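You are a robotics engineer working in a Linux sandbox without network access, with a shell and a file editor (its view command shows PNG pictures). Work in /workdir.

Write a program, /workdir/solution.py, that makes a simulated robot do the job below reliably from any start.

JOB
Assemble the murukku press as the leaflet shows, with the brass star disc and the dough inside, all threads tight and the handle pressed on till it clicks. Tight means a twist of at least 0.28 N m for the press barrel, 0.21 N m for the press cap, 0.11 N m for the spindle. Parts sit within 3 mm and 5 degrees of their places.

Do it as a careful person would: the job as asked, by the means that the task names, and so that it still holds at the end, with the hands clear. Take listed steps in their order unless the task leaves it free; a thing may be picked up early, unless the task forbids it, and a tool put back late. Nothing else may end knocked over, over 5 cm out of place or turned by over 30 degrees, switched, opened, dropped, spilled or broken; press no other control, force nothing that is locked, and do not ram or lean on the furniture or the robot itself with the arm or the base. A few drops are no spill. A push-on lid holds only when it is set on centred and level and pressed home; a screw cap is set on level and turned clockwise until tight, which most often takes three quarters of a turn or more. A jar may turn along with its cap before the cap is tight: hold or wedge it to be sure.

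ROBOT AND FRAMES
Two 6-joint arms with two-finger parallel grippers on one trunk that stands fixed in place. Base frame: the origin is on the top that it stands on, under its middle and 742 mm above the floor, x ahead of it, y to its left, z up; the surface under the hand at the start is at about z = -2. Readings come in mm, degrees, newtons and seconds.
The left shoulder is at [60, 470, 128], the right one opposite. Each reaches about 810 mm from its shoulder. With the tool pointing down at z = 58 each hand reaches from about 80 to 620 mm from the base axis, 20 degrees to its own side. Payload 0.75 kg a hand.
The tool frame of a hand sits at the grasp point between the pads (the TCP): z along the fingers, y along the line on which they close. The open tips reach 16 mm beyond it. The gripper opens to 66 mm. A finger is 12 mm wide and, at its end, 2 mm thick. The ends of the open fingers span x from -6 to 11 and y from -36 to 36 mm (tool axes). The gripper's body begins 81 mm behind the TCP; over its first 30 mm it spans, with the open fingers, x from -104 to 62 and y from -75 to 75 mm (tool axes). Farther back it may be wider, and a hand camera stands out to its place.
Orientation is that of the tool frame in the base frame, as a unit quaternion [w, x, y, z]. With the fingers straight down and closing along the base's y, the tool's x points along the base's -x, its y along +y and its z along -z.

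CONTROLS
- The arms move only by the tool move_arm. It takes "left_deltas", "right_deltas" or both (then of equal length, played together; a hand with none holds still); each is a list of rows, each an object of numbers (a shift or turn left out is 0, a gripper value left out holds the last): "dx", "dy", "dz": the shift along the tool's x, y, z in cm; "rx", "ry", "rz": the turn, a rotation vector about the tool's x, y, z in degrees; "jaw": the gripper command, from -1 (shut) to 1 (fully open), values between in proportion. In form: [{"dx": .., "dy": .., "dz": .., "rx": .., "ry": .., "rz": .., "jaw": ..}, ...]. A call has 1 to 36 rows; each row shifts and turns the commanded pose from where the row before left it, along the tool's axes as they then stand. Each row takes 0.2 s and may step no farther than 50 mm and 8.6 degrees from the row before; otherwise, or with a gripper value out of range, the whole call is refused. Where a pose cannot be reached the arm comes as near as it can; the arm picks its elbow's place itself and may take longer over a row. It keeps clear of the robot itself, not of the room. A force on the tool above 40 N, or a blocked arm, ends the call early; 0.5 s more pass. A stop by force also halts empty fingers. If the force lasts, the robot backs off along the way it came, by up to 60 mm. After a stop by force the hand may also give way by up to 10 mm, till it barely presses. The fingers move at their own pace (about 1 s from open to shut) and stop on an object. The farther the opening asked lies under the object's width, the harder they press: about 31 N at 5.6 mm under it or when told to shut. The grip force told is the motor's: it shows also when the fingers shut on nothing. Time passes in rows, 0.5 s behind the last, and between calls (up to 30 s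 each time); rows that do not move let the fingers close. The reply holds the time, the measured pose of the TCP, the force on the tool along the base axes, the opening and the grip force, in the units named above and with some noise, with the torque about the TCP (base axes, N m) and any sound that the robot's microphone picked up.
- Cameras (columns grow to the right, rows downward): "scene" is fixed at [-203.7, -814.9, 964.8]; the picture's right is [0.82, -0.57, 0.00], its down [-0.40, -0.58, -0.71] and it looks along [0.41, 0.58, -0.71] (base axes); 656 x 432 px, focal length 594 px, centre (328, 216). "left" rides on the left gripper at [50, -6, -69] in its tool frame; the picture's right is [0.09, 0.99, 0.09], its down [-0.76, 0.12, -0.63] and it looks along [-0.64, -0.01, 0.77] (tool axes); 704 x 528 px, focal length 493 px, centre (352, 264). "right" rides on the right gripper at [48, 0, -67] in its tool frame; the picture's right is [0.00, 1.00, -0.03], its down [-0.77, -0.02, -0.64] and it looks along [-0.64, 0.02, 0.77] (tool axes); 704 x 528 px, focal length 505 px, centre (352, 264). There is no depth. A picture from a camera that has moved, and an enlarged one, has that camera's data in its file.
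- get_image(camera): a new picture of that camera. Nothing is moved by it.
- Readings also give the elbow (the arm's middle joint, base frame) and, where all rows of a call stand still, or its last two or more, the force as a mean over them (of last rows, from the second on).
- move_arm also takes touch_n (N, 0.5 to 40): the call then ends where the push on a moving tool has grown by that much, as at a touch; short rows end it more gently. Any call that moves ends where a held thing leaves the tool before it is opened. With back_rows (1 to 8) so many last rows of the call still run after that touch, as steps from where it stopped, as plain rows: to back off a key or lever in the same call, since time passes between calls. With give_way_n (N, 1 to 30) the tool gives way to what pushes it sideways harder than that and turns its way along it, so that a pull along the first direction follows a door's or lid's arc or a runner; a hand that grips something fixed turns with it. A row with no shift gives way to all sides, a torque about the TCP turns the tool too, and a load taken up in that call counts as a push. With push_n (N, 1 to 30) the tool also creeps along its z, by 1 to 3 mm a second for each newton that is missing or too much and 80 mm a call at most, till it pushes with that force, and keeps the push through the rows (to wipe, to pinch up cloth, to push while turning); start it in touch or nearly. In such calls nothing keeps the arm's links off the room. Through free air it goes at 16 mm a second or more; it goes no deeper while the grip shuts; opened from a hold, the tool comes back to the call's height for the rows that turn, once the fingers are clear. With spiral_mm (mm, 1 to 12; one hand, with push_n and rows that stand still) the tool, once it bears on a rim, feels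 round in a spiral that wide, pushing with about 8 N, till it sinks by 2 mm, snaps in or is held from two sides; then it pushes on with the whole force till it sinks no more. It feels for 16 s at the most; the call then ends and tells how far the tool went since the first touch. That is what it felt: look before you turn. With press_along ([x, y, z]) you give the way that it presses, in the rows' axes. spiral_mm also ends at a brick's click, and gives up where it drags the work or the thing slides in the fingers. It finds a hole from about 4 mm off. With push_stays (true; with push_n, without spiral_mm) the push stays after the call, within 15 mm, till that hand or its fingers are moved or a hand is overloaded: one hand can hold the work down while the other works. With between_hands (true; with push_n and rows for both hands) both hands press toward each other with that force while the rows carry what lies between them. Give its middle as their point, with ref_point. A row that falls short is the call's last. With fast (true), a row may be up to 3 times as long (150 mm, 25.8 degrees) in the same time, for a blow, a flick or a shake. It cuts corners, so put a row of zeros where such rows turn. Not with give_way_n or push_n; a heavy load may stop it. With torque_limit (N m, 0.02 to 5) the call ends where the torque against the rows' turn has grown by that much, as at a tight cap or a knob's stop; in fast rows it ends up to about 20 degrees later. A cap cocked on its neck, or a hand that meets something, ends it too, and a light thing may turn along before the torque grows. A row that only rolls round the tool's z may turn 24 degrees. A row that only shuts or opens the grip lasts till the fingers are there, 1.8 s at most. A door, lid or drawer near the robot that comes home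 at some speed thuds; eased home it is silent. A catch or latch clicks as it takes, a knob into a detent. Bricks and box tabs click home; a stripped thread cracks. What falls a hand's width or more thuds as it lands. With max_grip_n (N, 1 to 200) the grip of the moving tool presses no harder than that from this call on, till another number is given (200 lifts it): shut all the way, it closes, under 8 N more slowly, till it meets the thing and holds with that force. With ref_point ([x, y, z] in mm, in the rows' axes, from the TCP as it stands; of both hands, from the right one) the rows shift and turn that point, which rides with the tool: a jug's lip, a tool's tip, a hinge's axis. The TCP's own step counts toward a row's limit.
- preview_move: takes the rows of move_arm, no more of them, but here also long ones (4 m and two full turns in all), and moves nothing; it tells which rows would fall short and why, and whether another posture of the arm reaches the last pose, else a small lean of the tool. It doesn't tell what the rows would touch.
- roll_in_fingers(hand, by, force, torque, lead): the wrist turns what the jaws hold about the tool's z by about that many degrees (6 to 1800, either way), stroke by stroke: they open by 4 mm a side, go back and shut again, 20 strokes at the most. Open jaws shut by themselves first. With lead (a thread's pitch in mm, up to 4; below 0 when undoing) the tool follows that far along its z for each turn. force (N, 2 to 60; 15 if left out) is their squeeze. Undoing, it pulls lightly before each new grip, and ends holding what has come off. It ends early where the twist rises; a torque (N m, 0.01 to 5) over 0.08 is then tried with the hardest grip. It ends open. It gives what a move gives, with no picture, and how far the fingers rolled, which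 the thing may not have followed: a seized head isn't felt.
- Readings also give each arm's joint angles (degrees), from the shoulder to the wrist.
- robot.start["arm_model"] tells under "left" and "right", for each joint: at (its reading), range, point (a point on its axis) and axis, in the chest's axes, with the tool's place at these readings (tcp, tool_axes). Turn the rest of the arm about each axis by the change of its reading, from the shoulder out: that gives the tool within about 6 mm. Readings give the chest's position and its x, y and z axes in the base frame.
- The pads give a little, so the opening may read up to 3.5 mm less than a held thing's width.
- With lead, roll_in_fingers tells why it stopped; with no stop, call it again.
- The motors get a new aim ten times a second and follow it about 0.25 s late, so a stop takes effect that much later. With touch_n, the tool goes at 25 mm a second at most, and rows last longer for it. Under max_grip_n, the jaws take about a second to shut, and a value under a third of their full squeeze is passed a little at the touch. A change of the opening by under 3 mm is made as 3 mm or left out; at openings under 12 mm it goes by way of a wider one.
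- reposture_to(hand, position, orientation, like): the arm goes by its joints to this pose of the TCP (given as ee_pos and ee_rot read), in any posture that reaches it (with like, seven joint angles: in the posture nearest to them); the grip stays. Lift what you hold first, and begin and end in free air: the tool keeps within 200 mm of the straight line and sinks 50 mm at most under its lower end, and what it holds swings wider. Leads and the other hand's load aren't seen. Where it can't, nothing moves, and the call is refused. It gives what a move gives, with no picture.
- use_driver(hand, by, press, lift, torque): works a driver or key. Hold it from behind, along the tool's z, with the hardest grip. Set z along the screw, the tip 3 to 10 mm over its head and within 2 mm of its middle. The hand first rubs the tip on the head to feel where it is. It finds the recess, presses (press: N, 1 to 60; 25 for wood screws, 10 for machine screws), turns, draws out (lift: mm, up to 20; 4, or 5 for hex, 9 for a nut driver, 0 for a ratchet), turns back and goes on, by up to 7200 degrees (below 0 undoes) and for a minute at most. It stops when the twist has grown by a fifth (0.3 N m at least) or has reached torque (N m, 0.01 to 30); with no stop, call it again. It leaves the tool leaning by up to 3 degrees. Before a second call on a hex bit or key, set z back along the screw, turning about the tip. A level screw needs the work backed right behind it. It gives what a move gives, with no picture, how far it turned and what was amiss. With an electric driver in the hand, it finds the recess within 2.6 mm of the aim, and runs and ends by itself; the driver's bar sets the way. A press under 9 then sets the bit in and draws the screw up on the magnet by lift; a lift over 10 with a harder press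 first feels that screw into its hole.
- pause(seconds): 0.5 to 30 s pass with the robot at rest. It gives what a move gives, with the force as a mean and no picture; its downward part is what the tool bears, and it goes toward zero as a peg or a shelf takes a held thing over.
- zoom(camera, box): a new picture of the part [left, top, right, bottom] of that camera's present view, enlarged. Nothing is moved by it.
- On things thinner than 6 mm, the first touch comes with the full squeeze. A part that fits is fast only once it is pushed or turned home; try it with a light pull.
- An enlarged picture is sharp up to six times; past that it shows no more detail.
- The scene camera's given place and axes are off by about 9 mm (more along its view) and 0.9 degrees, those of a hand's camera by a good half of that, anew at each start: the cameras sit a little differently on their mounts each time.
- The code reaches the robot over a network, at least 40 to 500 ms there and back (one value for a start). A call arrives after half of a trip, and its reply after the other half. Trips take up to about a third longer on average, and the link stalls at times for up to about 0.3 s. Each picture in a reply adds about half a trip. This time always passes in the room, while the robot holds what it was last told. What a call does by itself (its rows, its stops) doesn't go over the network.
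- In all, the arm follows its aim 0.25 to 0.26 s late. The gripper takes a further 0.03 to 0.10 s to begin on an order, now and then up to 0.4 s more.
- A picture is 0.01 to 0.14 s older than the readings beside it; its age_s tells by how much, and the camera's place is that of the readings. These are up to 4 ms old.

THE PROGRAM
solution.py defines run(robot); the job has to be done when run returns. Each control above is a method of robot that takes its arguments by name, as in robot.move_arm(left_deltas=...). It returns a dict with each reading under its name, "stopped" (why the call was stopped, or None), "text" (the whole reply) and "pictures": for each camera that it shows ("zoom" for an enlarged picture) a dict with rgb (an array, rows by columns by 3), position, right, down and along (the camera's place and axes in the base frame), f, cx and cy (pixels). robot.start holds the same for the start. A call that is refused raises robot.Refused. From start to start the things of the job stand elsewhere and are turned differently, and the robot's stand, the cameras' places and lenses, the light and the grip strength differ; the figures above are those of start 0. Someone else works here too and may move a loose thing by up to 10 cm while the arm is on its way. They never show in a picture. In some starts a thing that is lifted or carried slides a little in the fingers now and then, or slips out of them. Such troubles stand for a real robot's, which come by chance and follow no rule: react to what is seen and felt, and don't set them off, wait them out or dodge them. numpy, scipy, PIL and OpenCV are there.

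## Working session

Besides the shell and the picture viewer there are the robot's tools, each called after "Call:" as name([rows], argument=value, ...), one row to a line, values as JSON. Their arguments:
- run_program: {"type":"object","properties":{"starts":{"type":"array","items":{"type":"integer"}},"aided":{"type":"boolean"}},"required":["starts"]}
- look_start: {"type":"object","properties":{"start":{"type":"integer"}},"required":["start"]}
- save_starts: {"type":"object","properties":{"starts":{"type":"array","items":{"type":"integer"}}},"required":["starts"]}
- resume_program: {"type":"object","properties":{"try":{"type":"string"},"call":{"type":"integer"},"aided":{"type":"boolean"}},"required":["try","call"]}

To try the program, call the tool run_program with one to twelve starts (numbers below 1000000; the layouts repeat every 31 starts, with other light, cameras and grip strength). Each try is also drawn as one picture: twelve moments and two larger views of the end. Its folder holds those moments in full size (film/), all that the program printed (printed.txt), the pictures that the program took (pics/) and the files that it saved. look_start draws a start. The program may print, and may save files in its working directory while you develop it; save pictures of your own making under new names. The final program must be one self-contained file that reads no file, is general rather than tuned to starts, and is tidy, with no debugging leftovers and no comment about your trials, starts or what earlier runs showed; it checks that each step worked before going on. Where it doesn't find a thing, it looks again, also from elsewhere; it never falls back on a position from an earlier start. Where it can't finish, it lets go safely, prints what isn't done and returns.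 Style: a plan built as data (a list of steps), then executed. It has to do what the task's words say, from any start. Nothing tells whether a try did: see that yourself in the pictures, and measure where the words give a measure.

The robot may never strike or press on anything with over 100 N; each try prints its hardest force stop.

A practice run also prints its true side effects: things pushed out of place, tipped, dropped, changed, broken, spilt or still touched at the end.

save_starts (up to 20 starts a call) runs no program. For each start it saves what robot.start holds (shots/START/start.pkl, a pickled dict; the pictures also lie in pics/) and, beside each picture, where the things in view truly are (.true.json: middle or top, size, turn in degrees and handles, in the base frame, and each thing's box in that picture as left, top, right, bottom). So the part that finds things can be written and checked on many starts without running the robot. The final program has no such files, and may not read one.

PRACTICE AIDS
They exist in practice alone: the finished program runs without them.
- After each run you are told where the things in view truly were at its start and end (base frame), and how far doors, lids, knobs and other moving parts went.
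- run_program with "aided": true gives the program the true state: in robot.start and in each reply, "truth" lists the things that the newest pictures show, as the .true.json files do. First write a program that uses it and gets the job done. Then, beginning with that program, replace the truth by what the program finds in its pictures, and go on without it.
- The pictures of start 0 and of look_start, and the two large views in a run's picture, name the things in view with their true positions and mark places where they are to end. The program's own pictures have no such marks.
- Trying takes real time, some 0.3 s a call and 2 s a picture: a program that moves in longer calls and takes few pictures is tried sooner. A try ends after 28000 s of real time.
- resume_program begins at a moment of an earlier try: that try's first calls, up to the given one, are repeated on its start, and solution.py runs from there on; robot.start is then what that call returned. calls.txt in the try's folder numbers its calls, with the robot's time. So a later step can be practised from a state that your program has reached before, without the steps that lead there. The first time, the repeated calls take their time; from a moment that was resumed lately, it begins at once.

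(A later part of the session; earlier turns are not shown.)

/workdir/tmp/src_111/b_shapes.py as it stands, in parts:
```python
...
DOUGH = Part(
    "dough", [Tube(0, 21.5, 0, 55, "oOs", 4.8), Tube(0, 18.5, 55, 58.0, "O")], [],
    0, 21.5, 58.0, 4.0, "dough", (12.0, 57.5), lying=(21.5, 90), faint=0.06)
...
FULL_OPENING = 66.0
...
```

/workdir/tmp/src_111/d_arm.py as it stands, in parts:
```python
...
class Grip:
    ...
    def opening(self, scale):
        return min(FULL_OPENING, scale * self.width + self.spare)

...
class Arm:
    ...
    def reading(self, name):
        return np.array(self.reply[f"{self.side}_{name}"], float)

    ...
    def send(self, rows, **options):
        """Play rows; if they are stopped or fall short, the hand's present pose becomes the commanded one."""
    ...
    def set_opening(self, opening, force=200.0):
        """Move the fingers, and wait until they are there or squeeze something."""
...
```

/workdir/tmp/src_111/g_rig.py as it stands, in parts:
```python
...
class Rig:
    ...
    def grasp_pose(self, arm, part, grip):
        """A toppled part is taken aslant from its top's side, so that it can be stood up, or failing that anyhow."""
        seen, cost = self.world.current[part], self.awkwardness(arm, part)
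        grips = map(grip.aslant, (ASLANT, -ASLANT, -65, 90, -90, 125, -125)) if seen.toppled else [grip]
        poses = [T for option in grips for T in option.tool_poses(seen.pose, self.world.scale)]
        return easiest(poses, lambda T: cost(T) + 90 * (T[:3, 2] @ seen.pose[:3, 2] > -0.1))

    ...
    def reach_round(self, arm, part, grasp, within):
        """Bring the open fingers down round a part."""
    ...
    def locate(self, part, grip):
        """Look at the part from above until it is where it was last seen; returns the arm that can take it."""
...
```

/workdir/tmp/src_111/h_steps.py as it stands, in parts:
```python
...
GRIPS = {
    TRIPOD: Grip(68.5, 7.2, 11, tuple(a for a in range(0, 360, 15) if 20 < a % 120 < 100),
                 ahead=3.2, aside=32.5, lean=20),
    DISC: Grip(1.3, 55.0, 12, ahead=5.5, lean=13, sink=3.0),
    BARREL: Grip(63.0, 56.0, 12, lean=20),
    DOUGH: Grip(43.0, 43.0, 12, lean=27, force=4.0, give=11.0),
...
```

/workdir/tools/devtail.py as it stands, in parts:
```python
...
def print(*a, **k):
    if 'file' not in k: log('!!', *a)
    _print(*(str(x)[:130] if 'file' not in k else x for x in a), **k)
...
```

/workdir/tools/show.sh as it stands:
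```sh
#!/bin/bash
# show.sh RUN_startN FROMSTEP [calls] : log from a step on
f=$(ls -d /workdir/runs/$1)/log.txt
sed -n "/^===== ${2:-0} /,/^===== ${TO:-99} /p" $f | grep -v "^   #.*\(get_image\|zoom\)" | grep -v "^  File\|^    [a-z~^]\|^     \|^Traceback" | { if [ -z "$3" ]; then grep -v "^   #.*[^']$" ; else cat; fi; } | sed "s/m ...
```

```bash
cd /workdir && W=190 TO=6 tools/show.sh 111_start1003 5 | grep -v "seen  |\|settled" | head -40; W=190 TO=12 tools/show.sh 111_start1003 11 | grep -v "seen  |\|settled" | head -30; ls runs/111_start1003/ck* runs/111_start1035/ck*s4*  runs/111_start1097/ck*s4*; grep -n -B1 "LOAD handle" runs/111_start1003/log.txt | grep get_image
```

```text
===== 5 put the dough into the barrel
 seen barrel:0.98/0.8 | cost 178.6 s 1.077 table -5.9 new [] .6s
 seen dough:0.88/0.9 | cost 179.0 s 1.077 table -5.9 new [] .4s
!! put the dough into the barrel: stopped in row 9 (left hand): the held thing left the tool; the commanded pose is now the measured one
 seen dough:0.72/0.9 | cost 179.8 s 1.077 table -5.9 new ['dough'] 6.6s
 seen | cost 179.8 s 1.077 table -5.9 new [] 8.9s
 MISSED dough 301
== checkpoint miss 301 real 947 s
 seen dough:0.80/1.0 | cost 180.4 s 1.077 table -5.9 new ['dough'] 1.9s
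 seen dough:0.72/1.0 | cost 180.4 s 1.077 table -5.9 new ['dough'] 1.6s
 seen | cost 180.4 s 1.077 table -5.9 new [] 7.2s
 MISSED dough 310
== checkpoint miss 310 real 988 s
 seen dough:0.74/1.0 | cost 188.0 s 1.078 table -5.9 new [] 2.0s
 LOAD dough foot [31.84 -.24 56.55] lean [-32.15 .27] moved [-8.62 -.72 13.45] q .29 .91 63 vs truth (([-.46, 2.08, 8.33]), 164)
 DIP 4.5 [0.81 2.06 -3.05]
 DOUGHREL believed [9.78 191.64 -133.71] [-.56 -.83] true (([12., 191., -88.]), 179)
 seen tripod:0.83/1.0 dough:0.87/1.0 | cost 187.8 s 1.077 table -5.9 new [] 1.5s
 LOAD dough foot [23.11 -.14 57.27] lean [-25.96 .21] moved [-.24 -1.88 .21] q .44 .94 2 vs truth (([0.64, 3.06, 1.93]), 179)
 seen barrel:0.99/0.7 | cost 188.4 s 1.078 table -5.9 new [] .5s
 LOAD dough foot [23.12 -.24 57.26] lean [-25.99 .32] moved [0.01 -.1 -.01] q .9 .9 2 vs truth (([2.09, 1.73, 1.77]), 178)
 LOAD dough foot [23.16 -.21 57.2 ] lean [-25.99 .33] moved [0.04 .03 -.06] q .96 .96 2 vs truth (([1.77, 1.91, 1.45]), 180)
 DRIFT [0. .] [1.0] offset [0.38 .28 5.91]
 DIP 13.9 [-.24 -.23 -17.14]
 DOUGHREL believed [0.46 -.15 -6.85] [-.08 .17] true (([0., -1., 39.]), 180)
 MOVED dough roll [145.0, -85.0, 153.0] [145.0, -88.0, 99.0] 180
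 seen tripod:0.82/0.6 barrel:0.97/0.9 dough:0.80/0.7 | cost 208.5 s 1.077 table -5.7 new [] 2.8s
 INSPECT dough proud 15.80 tilt .3 [143.9 -91.5 83.44] moved [-2.45 -9.28] vs truth (([-1.03, -3.61, 15.44]), 180) tripod yaw 7.0
 DOUGHEND [0. -4. -15.]
!! put the dough into the barrel: the dough does not sit right
 seen tripod:0.75/0.6 barrel:0.97/0.9 dough:0.83/0.6 | cost 217.4 s 1.077 table -5.7 new [] 2.7s
 seen tripod:0.84/0.6 barrel:0.96/0.9 dough:0.85/0.7 | cost 271.7 s 1.077 table -5.7 new [] 3.0s
 INSPECT dough proud 1.82 tilt 3.5 [147.47 -82.03 69.5 ] moved [1.4 .25] vs truth (([2.17, 4.23, 1.44]), 180) tripod yaw 7.0
 DOUGHEND [0. -4. -15.]
== checkpoint s5 374 real 1144 s
===== 6 lay the piston on the dough
===== 11 set the handle on the spindle
 seen handle:0.95/0.9 | cost 323.1 s 1.077 table -5.7 new [] .8s
 LOAD handle foot [2.01 -. 17.98] lean [0.38 -.24] moved [0. . .] q .23 .47 316 vs truth (([1.59, 2.97, 6.18]), 4)
 seen spindle:0.82/1.0 | cost 324.0 s 1.077 table -5.7 new [] 1.9s
!! set the handle on the spindle: the handle sits askew in the fingers
 DIP 2.3 [-.32 -.43 -1.15]
 seen handle:0.93/1.0 | cost 324.4 s 1.077 table -5.7 new [] .8s
 LOAD handle foot [1.8 -.16 19.12] lean [0.99 .67] moved [-1.09 .37 .84] q .98 1.0 2 vs truth (([1.49, 2.09, 13.14]), 12)
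 seen spindle:0.85/1.0 | cost 324.3 s 1.077 table -5.7 new [] .6s
 LOAD handle foot [2.12 -.08 18.72] lean [0.83 .75] moved [0.32 .08 -.4 ] q 1.0 1.0 2 vs truth (([1.88, 2. , 6.39]), 5)
 LOAD handle foot [2.19 -.04 18.62] lean [0.86 .68] moved [0.06 .04 -.1 ] q 1.0 1.0 2 vs truth (([1.44, 1.59, 1.66]), 1)
 DRIFT [0. .] [0] offset [-.68 -2.44 5.8 ]
 DIP 10.8 [0.42 2.82 -9.89]
 seen handle:0.96/0.9 | cost 326.6 s 1.077 table -5.7 new [] 1.2s
 INSPECT handle proud 1.84 tilt 1.6 [145.9 -83.31 250.91] moved [-.2 -.25] vs truth (([1.15, 1.67, .91]), 0) tripod yaw 7.0
== checkpoint s11 714 real 1902 s
===== 12 press the handle on till it clicks
runs/111_start1003/ck_0058_s0.pkl
runs/111_start1003/ck_0075_s1.pkl
runs/111_start1003/ck_0111_s2.pkl
runs/111_start1003/ck_0171_s3.pkl
runs/111_start1003/ck_0273_s4.pkl
runs/111_start1003/ck_0301_miss.pkl
runs/111_start1003/ck_0310_miss.pkl
runs/111_start1003/ck_0374_s5.pkl
runs/111_start1003/ck_0399_s6.pkl
runs/111_start1003/ck_0431_s7.pkl
runs/111_start1003/ck_0532_s8.pkl
runs/111_start1003/ck_0559_s9.pkl
runs/111_start1003/ck_0671_s10.pkl
runs/111_start1003/ck_0714_s11.pkl
runs/111_start1003/ck_0727_s12.pkl
runs/111_start1003/ck_0728_s13.pkl
runs/111_start1035/ck_0227_s4.pkl
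runs/111_start1097/ck_0249_s4.pkl
1015-   #684 get_image {'camera': 'right'} 
1041-   #703 get_image {'camera': 'right'} 
1045-   #705 get_image {'camera': 'right'} 
1050-   #708 get_image {'camera': 'right'} 
```

```bash
cd /workdir && ls src tools tmp | head -100 && grep -n "def close_on" -A48 src/g_rig.py
```

```text
src:
a_head.py
b_shapes.py
c_vision.py
d_arm.py
e_world.py
f_site.py
g_rig.py
h_steps.py
i_plan.py
kin0.py
vis0.py

tmp:
a.png
a.py
b.py
ba.pkl
c.py
calpics.pkl
cover.pkl
cv.py
df.py
df2.py
dv.py
e.py
e1.py
e2.py
e3.py
ff.py
final_055.py
final_067.py
final_071.py
final_075.py
held.pkl
heldseq.pkl
hh.pkl
hh.py
hh2.py
lb.py
leaf.png
leaf.py
m.png
m1.png
m2.png
mv.py
mv2.py
prof
rect.png
rows0.pkl
rows1.pkl
s1.py
s_427.py
s_tr.py
site.py
sites.pkl
src_031
src_036
src_046
src_049
src_051
src_056
src_057
src_058
src_062
src_067
src_071
src_075
src_109
src_111
src_v1
t.py
t1.py
t2.py
t3.py
t4.py
t5.py
t6.py
t7.py
tints.pkl
variant
w.py
x2.log

tools:
ba0.py
ba1.py
build.py
casts.py
ck.py
common.py
cover.py
cover2.py
deeps.py
depths.py
devtail.py
discpic.py
doughgrip.py
doughoff.py
ed.py
178:    def close_on(self, arm, part, grip):
179-        if grip.force < 10:
180-            arm.set_opening(self.world.scale * grip.width - 2.5, grip.force)
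181-        arm.set_opening(0, grip.force)
182-        if not grip.fits(arm.opening, self.world.scale):
183-            raise Failure(f"the fingers have missed the {part.name}")
184-
185-    def arm_for(self, part, grip):
186-        """The nearest arm that can take the part to the press; the left one gets there only leaning."""
187-        arms = self.arms if grip.lean else [self.right]
188-        return min(arms, key=lambda arm: flat_distance(arm.shoulder, self.world.current[part].at))
189-
190-    def locate(self, part, grip):
191-        """Look at the part from above until it is where it was last seen; returns the arm that can take it."""
192-        world = self.world
193-        if part in world.mounted:
194-            world.current[part].slack = ASKEW
195-        for _ in range(4):
196-            believed, top = world.current[part], world.top_of(part)
197-            arm, at = self.employ(self.arm_for(part, grip)), believed.at
198-            arm.set_opening(grip.opening(world.scale))
199-            standing = believed.sightings and not believed.toppled
200-            T = self.grasp_pose(arm, part, grip) if standing else pointing_down(top, arm.outward(top))
201-            if flat_distance(self.find(arm, part, at_height(T, top[2] + FINGERTIP[2] + CLEARANCE + 10)), at) < 6:
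202-                break
203-        return arm
204-
205-    def hemmed_in(self, arm, part, grip):
206-        """Whether there is no room for the hand round a loose part."""
207-        hand = apply(self.grasp_pose(arm, part, grip), arm.cloud)
208-        return part not in self.world.mounted and self.world.headroom(CELL, but=part)(hand) < -20
209-
210-    def take(self, arm, part, grip):
211-        """Grasp a part that has been located, and lift it."""
212-        world, placement = self.world, self.world.current[part]
213-        grasp = self.grasp_pose(arm, part, grip)
214-        self.failed_grasps.append(grasp)
215-        self.reach_round(arm, part, grasp, (0.7, min(1.2, part.height / 3), 0.6))
216-        if grip.sink:
217-            arm.dip(FINGERTIP, arm.tool[2, 3] - grasp[2, 3] + grip.sink, 0)
218-        self.close_on(arm, part, grip)
219-        self.failed_grasps.clear()
220-        world.forget(part)
221-        arm.load = Load(part, grip, world.scale, inverse(arm.tool) @ placement.pose)
222-        arm.move(raised(arm.tool, 25), 12)
223-
224-    def pick(self, part, grip):
225-        """Take the part, if need be after making room and standing it up; returns the arm that holds it."""
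226-        for _ in range(5):
```

```bash
cd /workdir && grep -n "close_on\|GRIP" src/*.py | head -60; grep -n "def take" -A70 src/h_steps.py src/g_rig.py | head -160
```

```text
src/g_rig.py:18:LEG_GRIP = Grip(42.0, 9.5, 22, [leg + 180 for leg in LEGS], behind=57.0, lean=35)
src/g_rig.py:178:    def close_on(self, arm, part, grip):
src/g_rig.py:218:        self.close_on(arm, part, grip)
src/g_rig.py:336:                grasps = LEG_GRIP.tool_poses(world.current[TRIPOD].pose, world.scale)
src/g_rig.py:338:                arm.set_opening(LEG_GRIP.opening(world.scale))
src/g_rig.py:340:                self.close_on(arm, TRIPOD, LEG_GRIP)
src/g_rig.py:345:                self.release(arm, LEG_GRIP)
src/h_steps.py:5:GRIPS = {
src/h_steps.py:16:TURNING_GRIPS = {
src/h_steps.py:17:    BARREL: replace(GRIPS[BARREL], ahead=0.5, lean=0.0),
src/h_steps.py:18:    CAP: replace(GRIPS[CAP], level=16.0),
src/h_steps.py:19:    SPINDLE: GRIPS[SPINDLE],
src/h_steps.py:81:        grip, seat = GRIPS[joint.part], pose((0, 0, world.table + world.scale * (joint.loose + joint.depth)))
src/h_steps.py:84:    arm = rig.working if rig.working.load else rig.pick(TRIPOD, GRIPS[TRIPOD])
src/h_steps.py:185:    world, part, grip = rig.world, joint.part, GRIPS[joint.part]
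src/h_steps.py:254:    world, part, grip, arm = rig.world, joint.part, TURNING_GRIPS[joint.part], rig.employ(rig.right)
src/h_steps.py:278:        rig.close_on(arm, part, grip)
src/g_rig.py:210:    def take(self, arm, part, grip):
src/g_rig.py-211-        """Grasp a part that has been located, and lift it."""
src/g_rig.py-212-        world, placement = self.world, self.world.current[part]
src/g_rig.py-213-        grasp = self.grasp_pose(arm, part, grip)
src/g_rig.py-214-        self.failed_grasps.append(grasp)
src/g_rig.py-215-        self.reach_round(arm, part, grasp, (0.7, min(1.2, part.height / 3), 0.6))
src/g_rig.py-216-        if grip.sink:
src/g_rig.py-217-            arm.dip(FINGERTIP, arm.tool[2, 3] - grasp[2, 3] + grip.sink, 0)
src/g_rig.py-218-        self.close_on(arm, part, grip)
src/g_rig.py-219-        self.failed_grasps.clear()
src/g_rig.py-220-        world.forget(part)
src/g_rig.py-221-        arm.load = Load(part, grip, world.scale, inverse(arm.tool) @ placement.pose)
src/g_rig.py-222-        arm.move(raised(arm.tool, 25), 12)
src/g_rig.py-223-
src/g_rig.py-224-    def pick(self, part, grip):
src/g_rig.py-225-        """Take the part, if need be after making room and standing it up; returns the arm that holds it."""
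src/g_rig.py-226-        for _ in range(5):
src/g_rig.py-227-            arm = self.locate(part, grip)
src/g_rig.py-228-            if self.hemmed_in(arm, part, grip):
src/g_rig.py-229-                self.slide_press(refuge(self.world, self.room, part))
src/g_rig.py-230-            elif self.world.current[part].toppled:
src/g_rig.py-231-                self.take(arm, part, grip.aslant(ASLANT))
src/g_rig.py-232-                self.put_aside(arm)
src/g_rig.py-233-            else:
src/g_rig.py-234-                self.take(arm, part, grip)
src/g_rig.py-235-                return arm
src/g_rig.py-236-        raise Failure(f"the {part.name} does not come to stand free")
src/g_rig.py-237-
src/g_rig.py-238-    def turn_over(self, part, grip):
src/g_rig.py-239-        """Lay the part down, and take its foot for its top from then on."""
src/g_rig.py-240-        arm = self.pick(part, replace(grip.aslant(45), level=0.42 * part.height))
src/g_rig.py-241-        arm.load.pose = arm.load.pose @ pose(arm.load.scale * part.height * UP, (180, 0, 0))
src/g_rig.py-242-        self.put_aside(arm)
src/g_rig.py-243-
src/g_rig.py-244-    def release(self, arm, grip):
src/g_rig.py-245-        """Open the fingers; if they jam in a bore, open them higher up."""
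src/g_rig.py-246-        opening = grip.opening(self.world.scale)
src/g_rig.py-247-        if arm.load:
src/g_rig.py-248-            placed = arm.tool @ arm.load.pose
src/g_rig.py-249-            self.world.expect(arm.load.part, placed, placed[2, 3] - self.world.table, LOOSE)
src/g_rig.py-250-            arm.load = None
src/g_rig.py-251-        for _ in range(4):
src/g_rig.py-252-            arm.set_opening(opening)
src/g_rig.py-253-            if arm.opening > opening - 3:
src/g_rig.py-254-                break
src/g_rig.py-255-            arm.set_opening(arm.opening - 3, grip.force)
src/g_rig.py-256-            arm.lift(4)
src/g_rig.py-257-        arm.relax()
src/g_rig.py-258-
src/g_rig.py-259-    def clears_table(self, arm, T):
src/g_rig.py-260-        return tilt_of(T) > MOST_LEVEL and apply(T, hand_cloud(arm.opening))[:, 2].min() > self.world.table - 5
src/g_rig.py-261-
src/g_rig.py-262-    def put_down(self, arm, placed):
src/g_rig.py-263-        """Set the load down at this pose; one that could topple is measured and levelled first."""
src/g_rig.py-264-        load = arm.load
src/g_rig.py-265-        self.travel(arm, placed @ inverse(load.pose))
src/g_rig.py-266-        if load.part.lying:
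src/g_rig.py-267-            arm.look()
src/g_rig.py-268-        T = placed @ inverse(load.pose)
src/g_rig.py-269-        if not self.clears_table(arm, T):
src/g_rig.py-270-            raise Failure(f"the {load.part.name} has swung in the fingers")
src/g_rig.py-271-        arm.move(raised(T, 7 if load.part.lying else 3), 6)
src/g_rig.py-272-        if load.part.lying:
src/g_rig.py-273-            arm.settle(T, load.foot, (3.0, 2.0, 1.0), above=5.0)
src/g_rig.py-274-        arm.dip(load.foot, arm.tool[2, 3] - T[2, 3], 0)
src/g_rig.py-275-        self.release(arm, load.grip)
src/g_rig.py-276-
src/g_rig.py-277-    def put_aside(self, arm):
src/g_rig.py-278-        """Put the load on a bare part of the table: upright if the grip allows, else lying handy for a better one."""
src/g_rig.py-279-        load, place, part = arm.load, spare_place(self.world, self.room, self.site, arm), arm.load.part
src/g_rig.py-280-        held, regrip = spun(-bearing(load.pose[2, :3])) @ inverse(load.pose), np.eye(4)
```

```bash
cd /workdir && grep -n "def set_opening" -A30 src/d_arm.py; sed -n 1,22p src/h_steps.py; cat tools/doughgrip.py; python tools/doughgrip.py 109 110 111 2>&1 | tail -45
```

```text
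408:    def set_opening(self, opening, force=200.0):
409-        """Move the fingers, and wait until they are there or squeeze something."""
410-        jaw = float(np.clip(2 * opening / FULL_OPENING - 1, -1, 1))
411-        for _ in range(5):
412-            with suppress(Stopped):
413-                self.send([{"jaw": jaw}, {"jaw": jaw}], max_grip_n=force)
414-            squeezing = self.opening > opening and self.reading("grip_force") > min(10, 0.7 * force)
415-            if squeezing or abs(self.opening - opening) < 3:
416-                return
417-
418-    # the camera
419-
420-    def look(self):
421-        """A new picture, in which the load is measured and masked out."""
422-        picture = self.adopt(Picture(self.robot.get_image(camera=self.side)["pictures"][self.side], self.grey), self.q)
423-        if self.load:
424-            self.measure_load(picture)
425-            picture.block(apply(self.tool, self.load.cloud))
426-        return picture
427-
428-    def adopt(self, picture, q):
429-        """Give a picture the camera's pose at the readings q, and mask the fingers out."""
430-        picture.arm, picture.q, picture.slack = self, q.copy(), np.zeros(6)
431-        picture.camera, picture.blocked = self.camera_at(q)[0], np.zeros_like(picture.blocked)
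432-        fingers = picture.camera @ inverse(self.mount)
433-        for side in (1, -1):
434-            picture.block(apply(fingers, np.r_[finger_section(self.opening, side, 0),
435-                                               finger_section(self.opening, side, 60)]))
436-        return picture
437-
438-    def measure_load(self, picture):


# --------------------------------------------------------------------- steps

GRIPS = {
    TRIPOD: Grip(68.5, 7.2, 11, tuple(a for a in range(0, 360, 15) if 20 < a % 120 < 100),
                 ahead=3.2, aside=32.5, lean=20),
    DISC: Grip(1.3, 55.0, 12, ahead=5.5, lean=13, sink=3.0),
    BARREL: Grip(63.0, 56.0, 12, lean=20),
    DOUGH: Grip(43.0, 43.0, 12, lean=27, force=4.0, give=11.0),
    PISTON: Grip(11.0, 17.8, 8),
    CAP: Grip(13.6, 27.9, 20, range(30, 360, 60), ahead=0.5),
    SPINDLE: Grip(71.0, 23.6, 20, ahead=0.5),
    HANDLE: Grip(3.0, 21.4, 20, range(0, 360, 180), ahead=3.2),
}
TURNING_GRIPS = {
    BARREL: replace(GRIPS[BARREL], ahead=0.5, lean=0.0),
    CAP: replace(GRIPS[CAP], level=16.0),
    SPINDLE: GRIPS[SPINDLE],
}
FEELING = np.array([(x, y, 0) for x, y in product(np.arange(-3.5, 3.6, 0.25), repeat=2)])  # where a mouth may be
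SCREW_STEP = 28     # the turn between two readings of the twist
import re,glob,sys
rows=[]
for f in sorted(sum([glob.glob(f'runs/{p}*/log.txt') for p in sys.argv[1:]],[])):
    t=open(f).read()
    if '===== 5 ' not in t: continue
    s=t.split('===== 5 ')[1].split('=====')[0]
    m=re.search(r' s (\d\.\d+)',s)
    if not m: continue
    L=s.splitlines(); idx=[i for i,l in enumerate(L) if re.search(r"'max_grip_n': [3-7]\.",l)]
    if not idx: continue
    out=[]
    for l in L[idx[0]:]:
        g=re.search(r' o([\d.]+) g([\d.]+)',l)
        if g:
            if "200.0}" in l: break
            out.append(('*' if 'max_grip' in l else '')+f"{g[1]}/{g[2]}"+('!' if 'STOP' in l else ''))
        k=re.search(r'LOAD.*moved \[(.*?)\]',l)
        if k: out.append('<%.0f>'%float(k[1].split()[2]))
        if l.startswith('!!'): out.append('LOST' if 'left the' in l else 'F'); break
    rows.append((float(m[1]),f.split('/')[1].replace('start',''),out[:9]+[o for o in out[9:] if o in('LOST','F')]))
for s,r,o in sorted(rows): print(f'{s:.2f} {43*s:.1f}',r,' '.join(o))
0.92 39.7 109_1023 *37.7/1.5 *36.7/2.0 *36.7/2.3 *36.7/1.8 *36.7/2.1 *36.7/2.4 36.7/1.8 36.7/2.0 <1>
0.92 39.7 110_1023 *36.7/2.1! *35.7/2.7 *35.7/2.3 *35.7/2.3 *35.7/2.4 *35.7/2.7 35.7/2.2 35.7/2.4 <0>
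0.94 40.5 109_170 *37.7/1.5! *35.1/5.2 34.8/4.4 34.8/4.7 <0> 34.8/4.1 <-0> 34.8/4.5 34.8/4.6
0.94 40.5 111_1007 *38.0/1.2! *35.6/4.0 35.4/4.1 35.4/3.1 <1> 35.4/3.7 <-0> 35.4/3.0 35.4/4.2
0.95 40.8 111_1002 *37.8/1.3! *34.9/4.9 34.9/4.5 34.9/4.7 <0> 34.9/4.9 <-0> 34.9/5.4 34.9/4.9
0.95 41.0 109_1057 *38.0/2.4! *35.0/4.8 35.0/5.5 35.0/5.4 <1> 35.0/5.0 <-0> 35.0/5.5 35.0/5.4
0.96 41.2 110_1041 *40.0/2.5! *35.0/5.2 35.0/4.9 35.0/5.0 <3> 35.0/5.1 <-0> 35.0/4.9 35.0/5.6
0.96 41.2 111_1001 *38.2/2.2! *37.4/2.6 *37.4/2.6 *37.4/2.6 *37.4/2.7 *37.4/2.1 37.4/2.4 37.4/2.8 <0>
0.96 41.3 110_1103 *39.9/0.2! *35.8/4.0 35.8/4.1 35.8/4.6 <-0> 35.8/4.8 <-0> 35.8/4.5 35.8/4.1
0.96 41.5 109_1000 *38.8/1.7! *35.0/3.4 35.6/4.9 35.6/4.5 <-0> 35.6/4.8 <-0> 35.6/4.8 35.6/4.7
0.97 41.6 110_1031 *39.5/1.6 *35.8/3.4 36.2/4.0 36.2/4.0 36.2/3.8 <-1> 36.2/3.8 <-0> 36.2/4.2
0.98 42.2 109_1110 *39.7/2.0! *38.1/3.4 37.8/2.6 37.8/3.2 <0> 37.8/2.8 <-0> 37.8/3.0 37.8/2.4
0.99 42.7 111_1005 *40.5/1.6 *36.0/1.4 *36.5/4.8 36.5/5.0 36.5/4.9 36.5/4.3 <-0> 36.5/4.4 <-0>
1.01 43.3 109_1109 *40.7/0.9! *38.0/4.6 38.0/3.9 38.0/3.9 <-0> 38.0/3.9 <-0> 38.0/4.2 38.0/4.0
1.01 43.3 110_1078 *41.4/0.0! *37.3/1.0 *37.8/4.5 37.8/4.1 37.8/4.5 <-0> 37.8/4.2 <-0> 37.8/4.3
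1.03 44.2 111_1006 *41.0/1.8! *40.1/2.6 *40.1/2.2 *40.1/2.2 *40.1/2.4 *40.1/2.1 40.1/2.0 40.1/2.6 <1>
1.04 44.8 110_1059 *41.8/1.4! *38.0/2.2 *38.3/4.7 38.3/5.0 38.3/4.7 <3> 38.3/4.9 <0> 38.3/5.0
1.06 45.5 109_1115 *43.0/0.9! *39.3/11.0 39.1/5.1 38.9/4.7 <2> 38.9/5.0 <0> 38.9/4.8 38.9/4.8
1.06 45.5 110_1076 *42.9/2.4! *40.0/6.3 39.4/4.3 39.4/4.6 <0> 39.4/4.1 <-0> 39.4/4.5 <-0>
1.06 45.7 109_1083 *43.2/2.0! *40.5/4.0 40.1/3.5 40.1/4.1 <-1> 40.1/4.1 <-0> 40.1/4.2 40.1/3.9
1.06 45.8 110_1027 *43.3/1.5! *39.5/2.0 *40.3/4.0 40.3/3.9 40.3/3.9 <0> 40.3/3.7 <-0> 40.3/3.8
1.07 45.8 109_1058 *43.2/1.5! *38.6/3.9 39.3/5.9 39.3/4.9 39.3/6.0 <-1> 39.3/5.0 <0> 39.3/5.1
1.07 46.1 109_1066 *43.1/1.8! *38.6/2.9 39.3/5.3 39.3/5.5 39.3/5.6 <-0> 39.3/6.2 <-0> 39.3/5.9
1.07 46.1 110_1066 *43.1/1.5! *42.4/2.6 *42.4/2.0 *42.4/2.4 *42.4/2.0 *42.4/2.6 42.4/2.5 42.4/2.2 42.4/1.9
1.07 46.1 111_1004 *44.2/1.3 *40.5/3.7 40.2/3.4 40.2/3.7 40.2/4.1 <-1> 40.2/3.9 <-0> 40.2/3.7
1.07 46.1 111_1066 *43.1/1.7! *39.3/3.4 39.7/5.2 39.7/5.8 39.7/5.0 <-0> 39.7/4.9 <-0> 39.7/5.4
1.07 46.2 109_1043 *43.1/1.8! *40.3/4.9 40.3/3.8 40.3/4.2 <-1> 40.3/4.4 <-0> 40.3/4.4 40.3/4.2
1.07 46.2 110_1043 *43.1/2.1! *41.6/3.0 41.6/2.3 41.6/2.8 <-1> 41.6/2.7 <-0> 41.6/2.9 41.6/2.2
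1.07 46.2 111_1097 *43.2/1.7! *40.0/3.2 42.5/2.1 42.5/2.3 42.5/1.8 <6> 23.0/0.0! LOST
1.07 46.2 110_1013 *43.1/1.3! *42.6/2.0 *42.6/1.6 *42.6/1.9 *42.6/1.9 *42.6/2.0 42.6/1.8 42.6/1.8 <-0>
1.07 46.2 111_1035 *43.4/0.9! *42.0/2.0 *42.0/2.5 *42.0/2.6 *42.0/2.5 *42.0/2.6 42.0/1.9 42.0/2.1 42.0/2.1
1.08 46.3 111_1013 *43.1/1.4! *42.1/2.3 *42.1/2.3 *42.1/3.0 42.1/2.6 42.0/2.1 <0> 42.1/2.3 <0>
1.08 46.3 111_1044 *43.0/1.4! *39.5/5.7 39.2/5.7 39.2/5.2 <-0> 39.2/4.9 <-0> 39.2/5.1 39.2/5.4
1.08 46.3 111_1003 *43.2/1.4! *42.4/2.4 *42.4/2.5 *42.4/2.8 *42.4/2.2 *42.4/2.3 42.4/2.6 26.5/0.0! LOST
```

```bash
cd /workdir && cat tools/build.py; ls tmp/*.py | head -3; ls runs/111_start1097 | head -30; ls scripts 2>/dev/null | head; ls
```

```text
import sys,glob
# build.py final | build.py dev [ck=GLOB] [stop=N] [script=FILE]
src=''.join(open(f).read() for f in sorted(glob.glob('/workdir/src/[a-j]_*.py')))
if sys.argv[1]=='final': out=src.rstrip()+'\n'
else:
    o=dict(a.split('=') for a in sys.argv[2:])
    import os,re
    ck={}
    for g in (o['ck'].split(',') if 'ck' in o else []):
        f=glob.glob('/workdir/runs/'+g)[0]; n=int(re.search(r'ck_(\d+)',f)[1])
        ck[[float(l.split()[1]) for l in open(os.path.dirname(f)+'/calls.txt') if l.split()[0]==str(n)][0]]=f
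    out=src+f'\nRESUME={ck!r}\nSTOP={o.get("stop",99)}\n'+open('/workdir/tools/devtail.py').read()+(open(o['script']).read() if 'script' in o else '')
    print(ck)
compile(out,'solution.py','exec');open('/workdir/solution.py','w').write(out)
tmp/a.py
tmp/b.py
tmp/c.py
calls.txt
ck_0058_s0.pkl
ck_0078_s1.pkl
ck_0118_s2.pkl
ck_0166_s3.pkl
ck_0249_s4.pkl
ck_0272_miss.pkl
ck_0275_miss.pkl
ck_0292_miss.pkl
ck_0295_miss.pkl
film
film.png
im_0.png
im_1.png
im_10.png
im_11.png
im_12.png
im_13.png
im_14.png
im_15.png
im_16.png
im_17.png
im_18.png
im_19.png
im_2.png
im_20.png
im_21.png
im_22.png
im_23.png
im_24.png
dev
pics
runs
shots
solution.py
src
start0
tmp
tools
```

```bash
cd /workdir && awk '/===== 5 /,/===== 6 /' runs/111_start1097/log.txt | cut -c1-260 | grep -n "max_grip\|STOP\|LOAD" | head -20; grep -n "def send" -A32 src/d_arm.py; ls dev; grep -n "def script" -A25 tmp/s_427.py | head -40
```

```text
6:   #253 t545 move_a {'left_deltas': 2, 'max_grip_n': 200.0} p[139.8, -43.2, 240.5] F[-2.5, 17.4, -8.2] M[-0.34, -0.19, -0.04] o58.0 g0.2  
17:   #261 t566 move_a {'left_deltas': 2, 'max_grip_n': 4.0} p[414.5, 394.9, 61.1] F[3.0, -1.5, 1.4] M[0.16, 0.31, 0.01] o43.2 g1.7 STOP:stopped in row 2 (left hand): the held thing left the tool; the commanded pose is now the measured one ['stopped in row 2 (lef
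18:   #262 t568 move_a {'left_deltas': 2, 'max_grip_n': 4.0} p[414.4, 395.1, 61.2] F[-0.2, 0.8, 1.4] M[0.02, 0.36, 0.08] o40.0 g3.2  
23:  LOAD dough foot [26.25 -0.17 63.46] lean [-26.29  -0.02] moved [ 4.46 -0.53  6.06] q 0.36 0.93 3 vs truth (array([2.82, 3.18, 2.01]), 1)
25:   #267 t587 move_a {'left_deltas': 15} p[125.5, -48.4, 244.0] F[-0.6, 0.3, -0.4] M[-0.1, -0.16, 0.0] o23.0 g0.0 STOP:stopped in row 11 (left hand): the held thing left the tool; the commanded pose is now the measured one ['heard: thud', 'stopped in row 11 (le
29:   #270 t596 move_a {'right_deltas': 2, 'max_grip_n': 200.0} p[284.9, -341.2, 208.1] F[-2.5, -2.1, -2.3] M[0.12, -0.26, 0.04] o58.0 g0.0  
45:   #279 t659 move_a {'left_deltas': 2, 'max_grip_n': 200.0} p[278.1, 326.8, 211.2] F[9.5, -5.4, 3.0] M[0.09, 0.22, -0.01] o58.3 g0.0  
49:   #282 t676 move_a {'left_deltas': 2, 'max_grip_n': 200.0} p[80.3, 119.8, 64.2] F[-0.2, 12.6, -0.9] M[-0.39, 0.07, 0.06] o58.3 g0.1  
61:   #290 t694 move_a {'left_deltas': 2, 'max_grip_n': 200.0} p[72.2, 37.3, 59.6] F[-2.7, 4.1, 9.6] M[0.04, 0.06, 0.06] o56.9 g0.0  
80:   #300 t769 move_a {'left_deltas': 2, 'max_grip_n': 200.0} p[301.8, 52.2, 165.0] F[-9.2, 16.2, -6.2] M[-0.38, -0.14, 0.02] o58.3 g0.0  
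97:   #311 t824 move_a {'left_deltas': 2, 'max_grip_n': 200.0} p[88.1, 15.0, 83.6] F[2.2, -3.8, -1.0] M[-0.04, 0.07, -0.2] o58.3 g0.1  
114:   #322 t882 move_a {'left_deltas': 2, 'max_grip_n': 200.0} p[88.8, 16.4, 84.3] F[-0.4, -3.3, -4.2] M[-0.01, 0.03, 0.1] o58.3 g0.0  
131:   #333 t936 move_a {'left_deltas': 2, 'max_grip_n': 200.0} p[89.1, 15.8, 82.7] F[2.2, -2.5, -3.3] M[-0.02, 0.26, -0.28] o58.3 g0.1  
151:   #347 t997 move_a {'left_deltas': 2} p[94.1, -1.0, 33.2] F[-1.8, 0.3, -0.5] M[0.06, -0.63, -0.04] o58.3 g0.0 STOP:stopped in row 2 (left hand): the force on the tool passed its limit at 40 N (the readings are from after the stop); the commanded pose is now t
154:   #349 t1000 move_a {'left_deltas': 2, 'max_grip_n': 200.0} p[94.1, -0.9, 33.2] F[4.7, -0.8, 13.3] M[0.9, -1.51, 0.54] o58.3 g0.1  ['stops so far: 1, the hardest at 40 N']
203:   #376 t1195 move_a {'left_deltas': 2, 'max_grip_n': 200.0} p[78.0, 6.9, 77.2] F[-2.7, 3.7, -4.2] M[-0.17, -0.17, 0.3] o58.3 g0.0  ['stops so far: 1, the hardest at 40 N']
249:   #402 t1348 move_a {'left_deltas': 2, 'max_grip_n': 200.0} p[84.7, 3.2, 35.2] F[-0.4, 3.0, 11.3] M[0.26, -0.33, 0.1] o64.4 g0.0  ['stops so far: 1, the hardest at 40 N']
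236:    def send(self, rows, **options):
237-        """Play rows; if they are stopped or fall short, the hand's present pose becomes the commanded one."""
238-        reply = self.take_readings(self.robot.move_arm(**{f"{self.side}_deltas": rows}, **options))
239-        fell_short = "out of reach" in reply["text"]
240-        if fell_short:
241-            with suppress(self.robot.Refused):
242-                self.robot.reposture_to(hand=self.side, position=self.reading("ee_pos").tolist(),
243-                                        orientation=self.reading("ee_rot").tolist(),
244-                                        like=self.reading("joint angles").tolist())
245-        if fell_short or reply["stopped"]:
246-            self.aim, self.commanded, self.drive = self.q.copy(), self.chain(self.q)[0], np.zeros(6)
247-            raise Stopped(reply["stopped"] or f"the {self.side} hand has fallen short")
248-
249-    def command(self, aims):
250-        """Send the joints these aims, one after the other."""
251-        rows = []
252-        for aim in aims:
253-            goal = self.chain(aim)[0]
254-            step = difference(inverse(self.commanded) @ goal, np.eye(4))
255-            count = int(max(np.linalg.norm(step[:3]) / 48, np.linalg.norm(step[3:]) / 8.4)) + 1
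256-            for left in range(count, 0, -1):
257-                rows.append(self.row(difference(inverse(self.commanded) @ goal, np.eye(4)) / left))
258-        self.aim = aims[-1]
259-        for first in range(0, len(rows), 36):
260-            self.send(rows[first:first + 36])
261-
262-    def row(self, step):
263-        """A row for this step in the tool's axes, rounded as the robot rounds it."""
264-        values = np.round(np.r_[step[:3] / 10, step[3:]], 2)
265-        self.commanded = self.commanded @ pose(values[:3] * 10, values[3:])
266-        return dict(zip(("dx", "dy", "dz", "rx", "ry", "rz"), map(float, values)))
267-
268-    def follow(self, poses, touching=False):
deep.py
deep2.py
drop.py
drop2.py
drop3.py
glide.py
lib2.py
mast.py
p1.py
s1.py
s10.py
s11.py
s12.py
s2.py
s3.py
s4.py
s5.py
s6.py
s7.py
s8.py
s9.py
short.py
sunk.py
t1.py
t2.py
tight.py
x1.py
x2.py
x3.py
x4.py
```

```bash
cd /workdir && grep -n "class Grip" -A42 src/*.py | cut -d- -f3- | head -70; grep -rn "dent" runs/1[01]*/result* runs/1[01]*/*.txt 2>/dev/null | grep -v "ident" | head; ls runs/111_start1097 | grep -v "im_"
```

```text
src/d_arm.py:17:class Grip:
    """How a part is held; lengths on the part are at scale 1."""
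    level: float                            # height of the fingers' ends on the part
    width: float
    spare: float                            # how much wider the fingers open round it
    headings: tuple = range(0, 360, 15)     # those that suit the part's shape
    ahead: float = 2.5                      # place of the part's axis along the tool's x
    aside: float = 0.0                      # how far beside its axis the part is taken
    behind: float = 0.0                     # and how far short of it
    lean: float = 0.0                       # how far the fingers point ahead, for more reach
    sink: float = 0.0                       # how much lower the fingers go, unless they touch down
    force: float = 200.0
    give: float = 3.5                       # how much narrower it may read when it is squeezed

    def opening(self, scale):
        return min(FULL_OPENING, scale * self.width + self.spare)

    def fits(self, opening, scale):
        return scale * self.width - self.give < opening < 1.15 * scale * self.width + 1

    def aslant(self, lean):
        """A grip that can hold the part both standing and lying."""
        return replace(self, lean=lean, behind=-5 * np.sin(lean * RAD))

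    def tool_poses(self, placed, scale):
        hand = pose(turn=(0, -self.lean, 0)) @ pose((-self.ahead, 0, -FINGERTIP[2]))
        point = scale * np.array([-self.behind, self.aside, self.level])
        return [placed @ spun(heading) @ pointing_down(point, facing) @ hand
                for heading in self.headings for facing in ((0, 180) if self.aside else (0,))]


@dataclass(eq=False)
class Load:
    """A part in the fingers."""
    part: Part
    grip: Grip
    scale: float
    pose: np.ndarray        # in the tool frame
    doubtful: bool = False  # whether it may sit otherwise than that

    @property
    def foot(self):
        return self.pose[:3, 3]
calls.txt
ck_0058_s0.pkl
ck_0078_s1.pkl
ck_0118_s2.pkl
ck_0166_s3.pkl
ck_0249_s4.pkl
ck_0272_miss.pkl
ck_0275_miss.pkl
ck_0292_miss.pkl
ck_0295_miss.pkl
film
film.png
log.txt
ov_0062_obs.jpg
ov_0078_obs.jpg
ov_0081_obs.jpg
ov_0084_obs.jpg
ov_0094_obs.jpg
ov_0118_obs.jpg
ov_0121_obs.jpg
ov_0124_obs.jpg
ov_0136_obs.jpg
ov_0164_obs.jpg
ov_0166_obs.jpg
ov_0194_btw.jpg
ov_0214_btw.jpg
ov_0233_btw.jpg
ov_0249_obs.jpg
ov_0252_obs.jpg
ov_0255_obs.jpg
ov_0266_obs.jpg
ov_0272_obs.jpg
ov_0275_obs.jpg
ov_0277_obs.jpg
ov_0281_obs.jpg
ov_0284_obs.jpg
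ov_0292_obs.jpg
ov_0295_obs.jpg
ov_0297_obs.jpg
ov_0299_obs.jpg
ov_0302_obs.jpg
ov_0305_obs.jpg
ov_0307_obs.jpg
ov_0313_obs.jpg
ov_0316_obs.jpg
ov_0318_obs.jpg
ov_0324_obs.jpg
ov_0327_obs.jpg
ov_0329_obs.jpg
ov_0335_obs.jpg
ov_0338_obs.jpg
ov_0340_obs.jpg
ov_0351_obs.jpg
ov_0354_obs.jpg
ov_0356_obs.jpg
ov_0358_obs.jpg
ov_0360_obs.jpg
ov_0362_obs.jpg
ov_0364_obs.jpg
ov_0366_obs.jpg
ov_0368_obs.jpg
ov_0370_obs.jpg
ov_0372_obs.jpg
ov_0378_obs.jpg
ov_0381_obs.jpg
ov_0383_obs.jpg
ov_0385_obs.jpg
ov_0387_obs.jpg
ov_0389_obs.jpg
ov_0391_obs.jpg
ov_0393_obs.jpg
pics
printed.txt
solution.py
```

```bash
cd /workdir && cat > dev/dg.py <<'EOF'
def script(rig):
    world=rig.world; grip=GRIPS[DOUGH]
    arm=rig.locate(DOUGH,grip)
    grasp=rig.grasp_pose(arm,DOUGH,grip)
    rig.reach_round(arm,DOUGH,grasp,(0.7,1.2,0.6))
    w=world.scale*grip.width
    def jaw(o,f,n=2):
        j=float(np.clip(2*o/FULL_OPENING-1,-1,1)); st=''
        try: arm.send([{"jaw":j}]*n,max_grip_n=f)
        except Stopped as e: st='!'
        return f"{w-arm.opening:.1f}/{arm.reading('grip_force'):.1f}{st}"
    def still():
        try: arm.send([{}]*3)
        except Stopped: pass
        return f"({w-arm.opening:.1f}/{arm.reading('grip_force'):.1f})"
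    for name,seq in [('pos',[(2.5,200),(6.5,200)]),('pos',[(2.5,200),(6.5,200)]),('pos1',[(1.5,200),(6.0,200)]),('lim7',[(2.5,7),(6.5,7)]),('lim6',[(2.5,6),(6.5,6)]),('lim6',[(1.5,6),(6.0,6)]),
                     ('old',[(2.5,4),(99,4),(99,4.5),(99,5)])]:
        out=[]
        for d,f in seq: out+= [jaw(w-d,f),still()]
        print('DG',name,seq,' '.join(out),still())
        arm.set_opening(grip.opening(world.scale))
EOF
python tools/build.py dev ck='111_start1035/ck_0227_s4*,111_start1097/ck_0249_s4*,111_start1003/ck_0273_s4*' script=dev/dg.py
```

```text
{420.7: '/workdir/runs/111_start1035/ck_0227_s4.pkl', 530.8: '/workdir/runs/111_start1097/ck_0249_s4.pkl', 442.7: '/workdir/runs/111_start1003/ck_0273_s4.pkl'}
```

Call:
resume_program(try="111_start1097", call=249, aided=true)

```text
start 1097: the program ran to its end; ended at 631 s after 58 calls; force stops 0; side effects: the hand isn't clear of press dough; picture: runs/112_start1097/film.png
truly, at the start (base frame, mm): press tripod middle [406.0, 44.0, 36.0], turned -127.0 degrees; star disc middle [313.0, 280.0, 9.0], turned 77.0 degrees; dough roll middle [421.0, 394.0, 30.0], turned 55.0 degrees; piston middle [232.0, -154.0, 12.0], turned -141.0 degrees; press barrel middle [451.0, 279.0, 45.0], turned -77.0 degrees; press cap middle [389.0, -188.0, 14.0], turned 20.0 degrees; spindle middle [317.0, -328.0, 52.0], turned 53.0 degrees; wooden handle middle [225.0, -264.0, 9.0], turned 170.0 degrees; disc tray middle [376.0, 329.0, 1.0], turned -87.0 degrees; noodle disc middle [305.0, 376.0, 9.0], turned -87.0 degrees; spindle tray middle [284.0, -228.0, 13.0], turned -114.0 degrees; murukku press leaflet middle [618.0, 8.0, 128.0], turned -96.0 degrees
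truly, at the end (base frame, mm): press tripod middle [118.0, -112.0, 36.0], turned 173.0 degrees; star disc middle [120.0, -94.0, 68.0], turned 20.0 degrees; dough roll middle [424.0, 393.0, 30.0], turned 54.0 degrees; piston middle [232.0, -154.0, 12.0], turned -141.0 degrees; press barrel middle [121.0, -93.0, 115.0], turned -31.0 degrees; press cap middle [389.0, -188.0, 14.0], turned 20.0 degrees; spindle middle [317.0, -328.0, 52.0], turned 53.0 degrees; wooden handle middle [225.0, -264.0, 9.0], turned 170.0 degrees; disc tray middle [376.0, 329.0, 1.0], turned -87.0 degrees; noodle disc middle [305.0, 376.0, 9.0], turned -87.0 degrees; spindle tray middle [284.0, -228.0, 13.0], turned -114.0 degrees; napkin middle [256.0, -523.0, 18.0], its own corners [[260.0, -505.0, -5.0], [233.0, -621.0, 3.0], [268.0, -642.0, -5.0], [347.0, -417.0, -5.0]], 30% lying open; murukku press leaflet middle [618.0, 8.0, 128.0], turned -96.0 degrees
DG pos [(2.5, 200), (6.5, 200)] 2.6/1.3! (2.3/1.4) 8.0/6.9 (8.0/7.0) (8.0/6.6)
DG pos [(2.5, 200), (6.5, 200)] 3.4/1.5! (3.4/1.3) 8.0/7.1! (8.0/7.7) (8.0/7.1)
DG pos1 [(1.5, 200), (6.0, 200)] 3.0/1.7 (3.0/1.7) 6.2/4.3! (6.2/4.0) (6.2/4.1)
DG lim7 [(2.5, 7), (6.5, 7)] 2.6/0.1! (2.3/1.7) 5.5/4.6 (5.9/3.8) (5.9/3.8)
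DG lim6 [(2.5, 6), (6.5, 6)] 3.0/1.5! (3.0/1.1) 5.5/3.1 (5.5/3.9) (5.5/3.8)
DG lim6 [(1.5, 6), (6.0, 6)] 3.0/2.0 (3.4/1.9) 5.5/5.3 (5.5/1.3) (6.2/2.9)
DG old [(2.5, 4), (99, 4), (99, 4.5), (99, 5)] 1.2/0.1 (1.2/0.2) 7.0/4.5 (7.3/3.6) 7.3/4.1 (7.3/3.5) 7.3/3.7 (7.3/3.7) (7.3/4.3)
```

```bash
cd /workdir && python - <<'EOF'
s=open('dev/dg.py').read()
a=s.index("    for name,seq"); b=s.index("        out=[]")
s=s[:a]+"    for name,seq in [('old',[(2.5,4),(99,4),(99,4),(99,5),(99,5)])]*4+[('five',[(2.5,5),(99,5),(99,5)])]*4:\n"+s[b:]
open('dev/dg.py','w').write(s)
EOF
python tools/build.py dev ck='111_start1035/ck_0227_s4*,111_start1097/ck_0249_s4*,111_start1003/ck_0273_s4*' script=dev/dg.py
```

```text
{420.7: '/workdir/runs/111_start1035/ck_0227_s4.pkl', 530.8: '/workdir/runs/111_start1097/ck_0249_s4.pkl', 442.7: '/workdir/runs/111_start1003/ck_0273_s4.pkl'}
```

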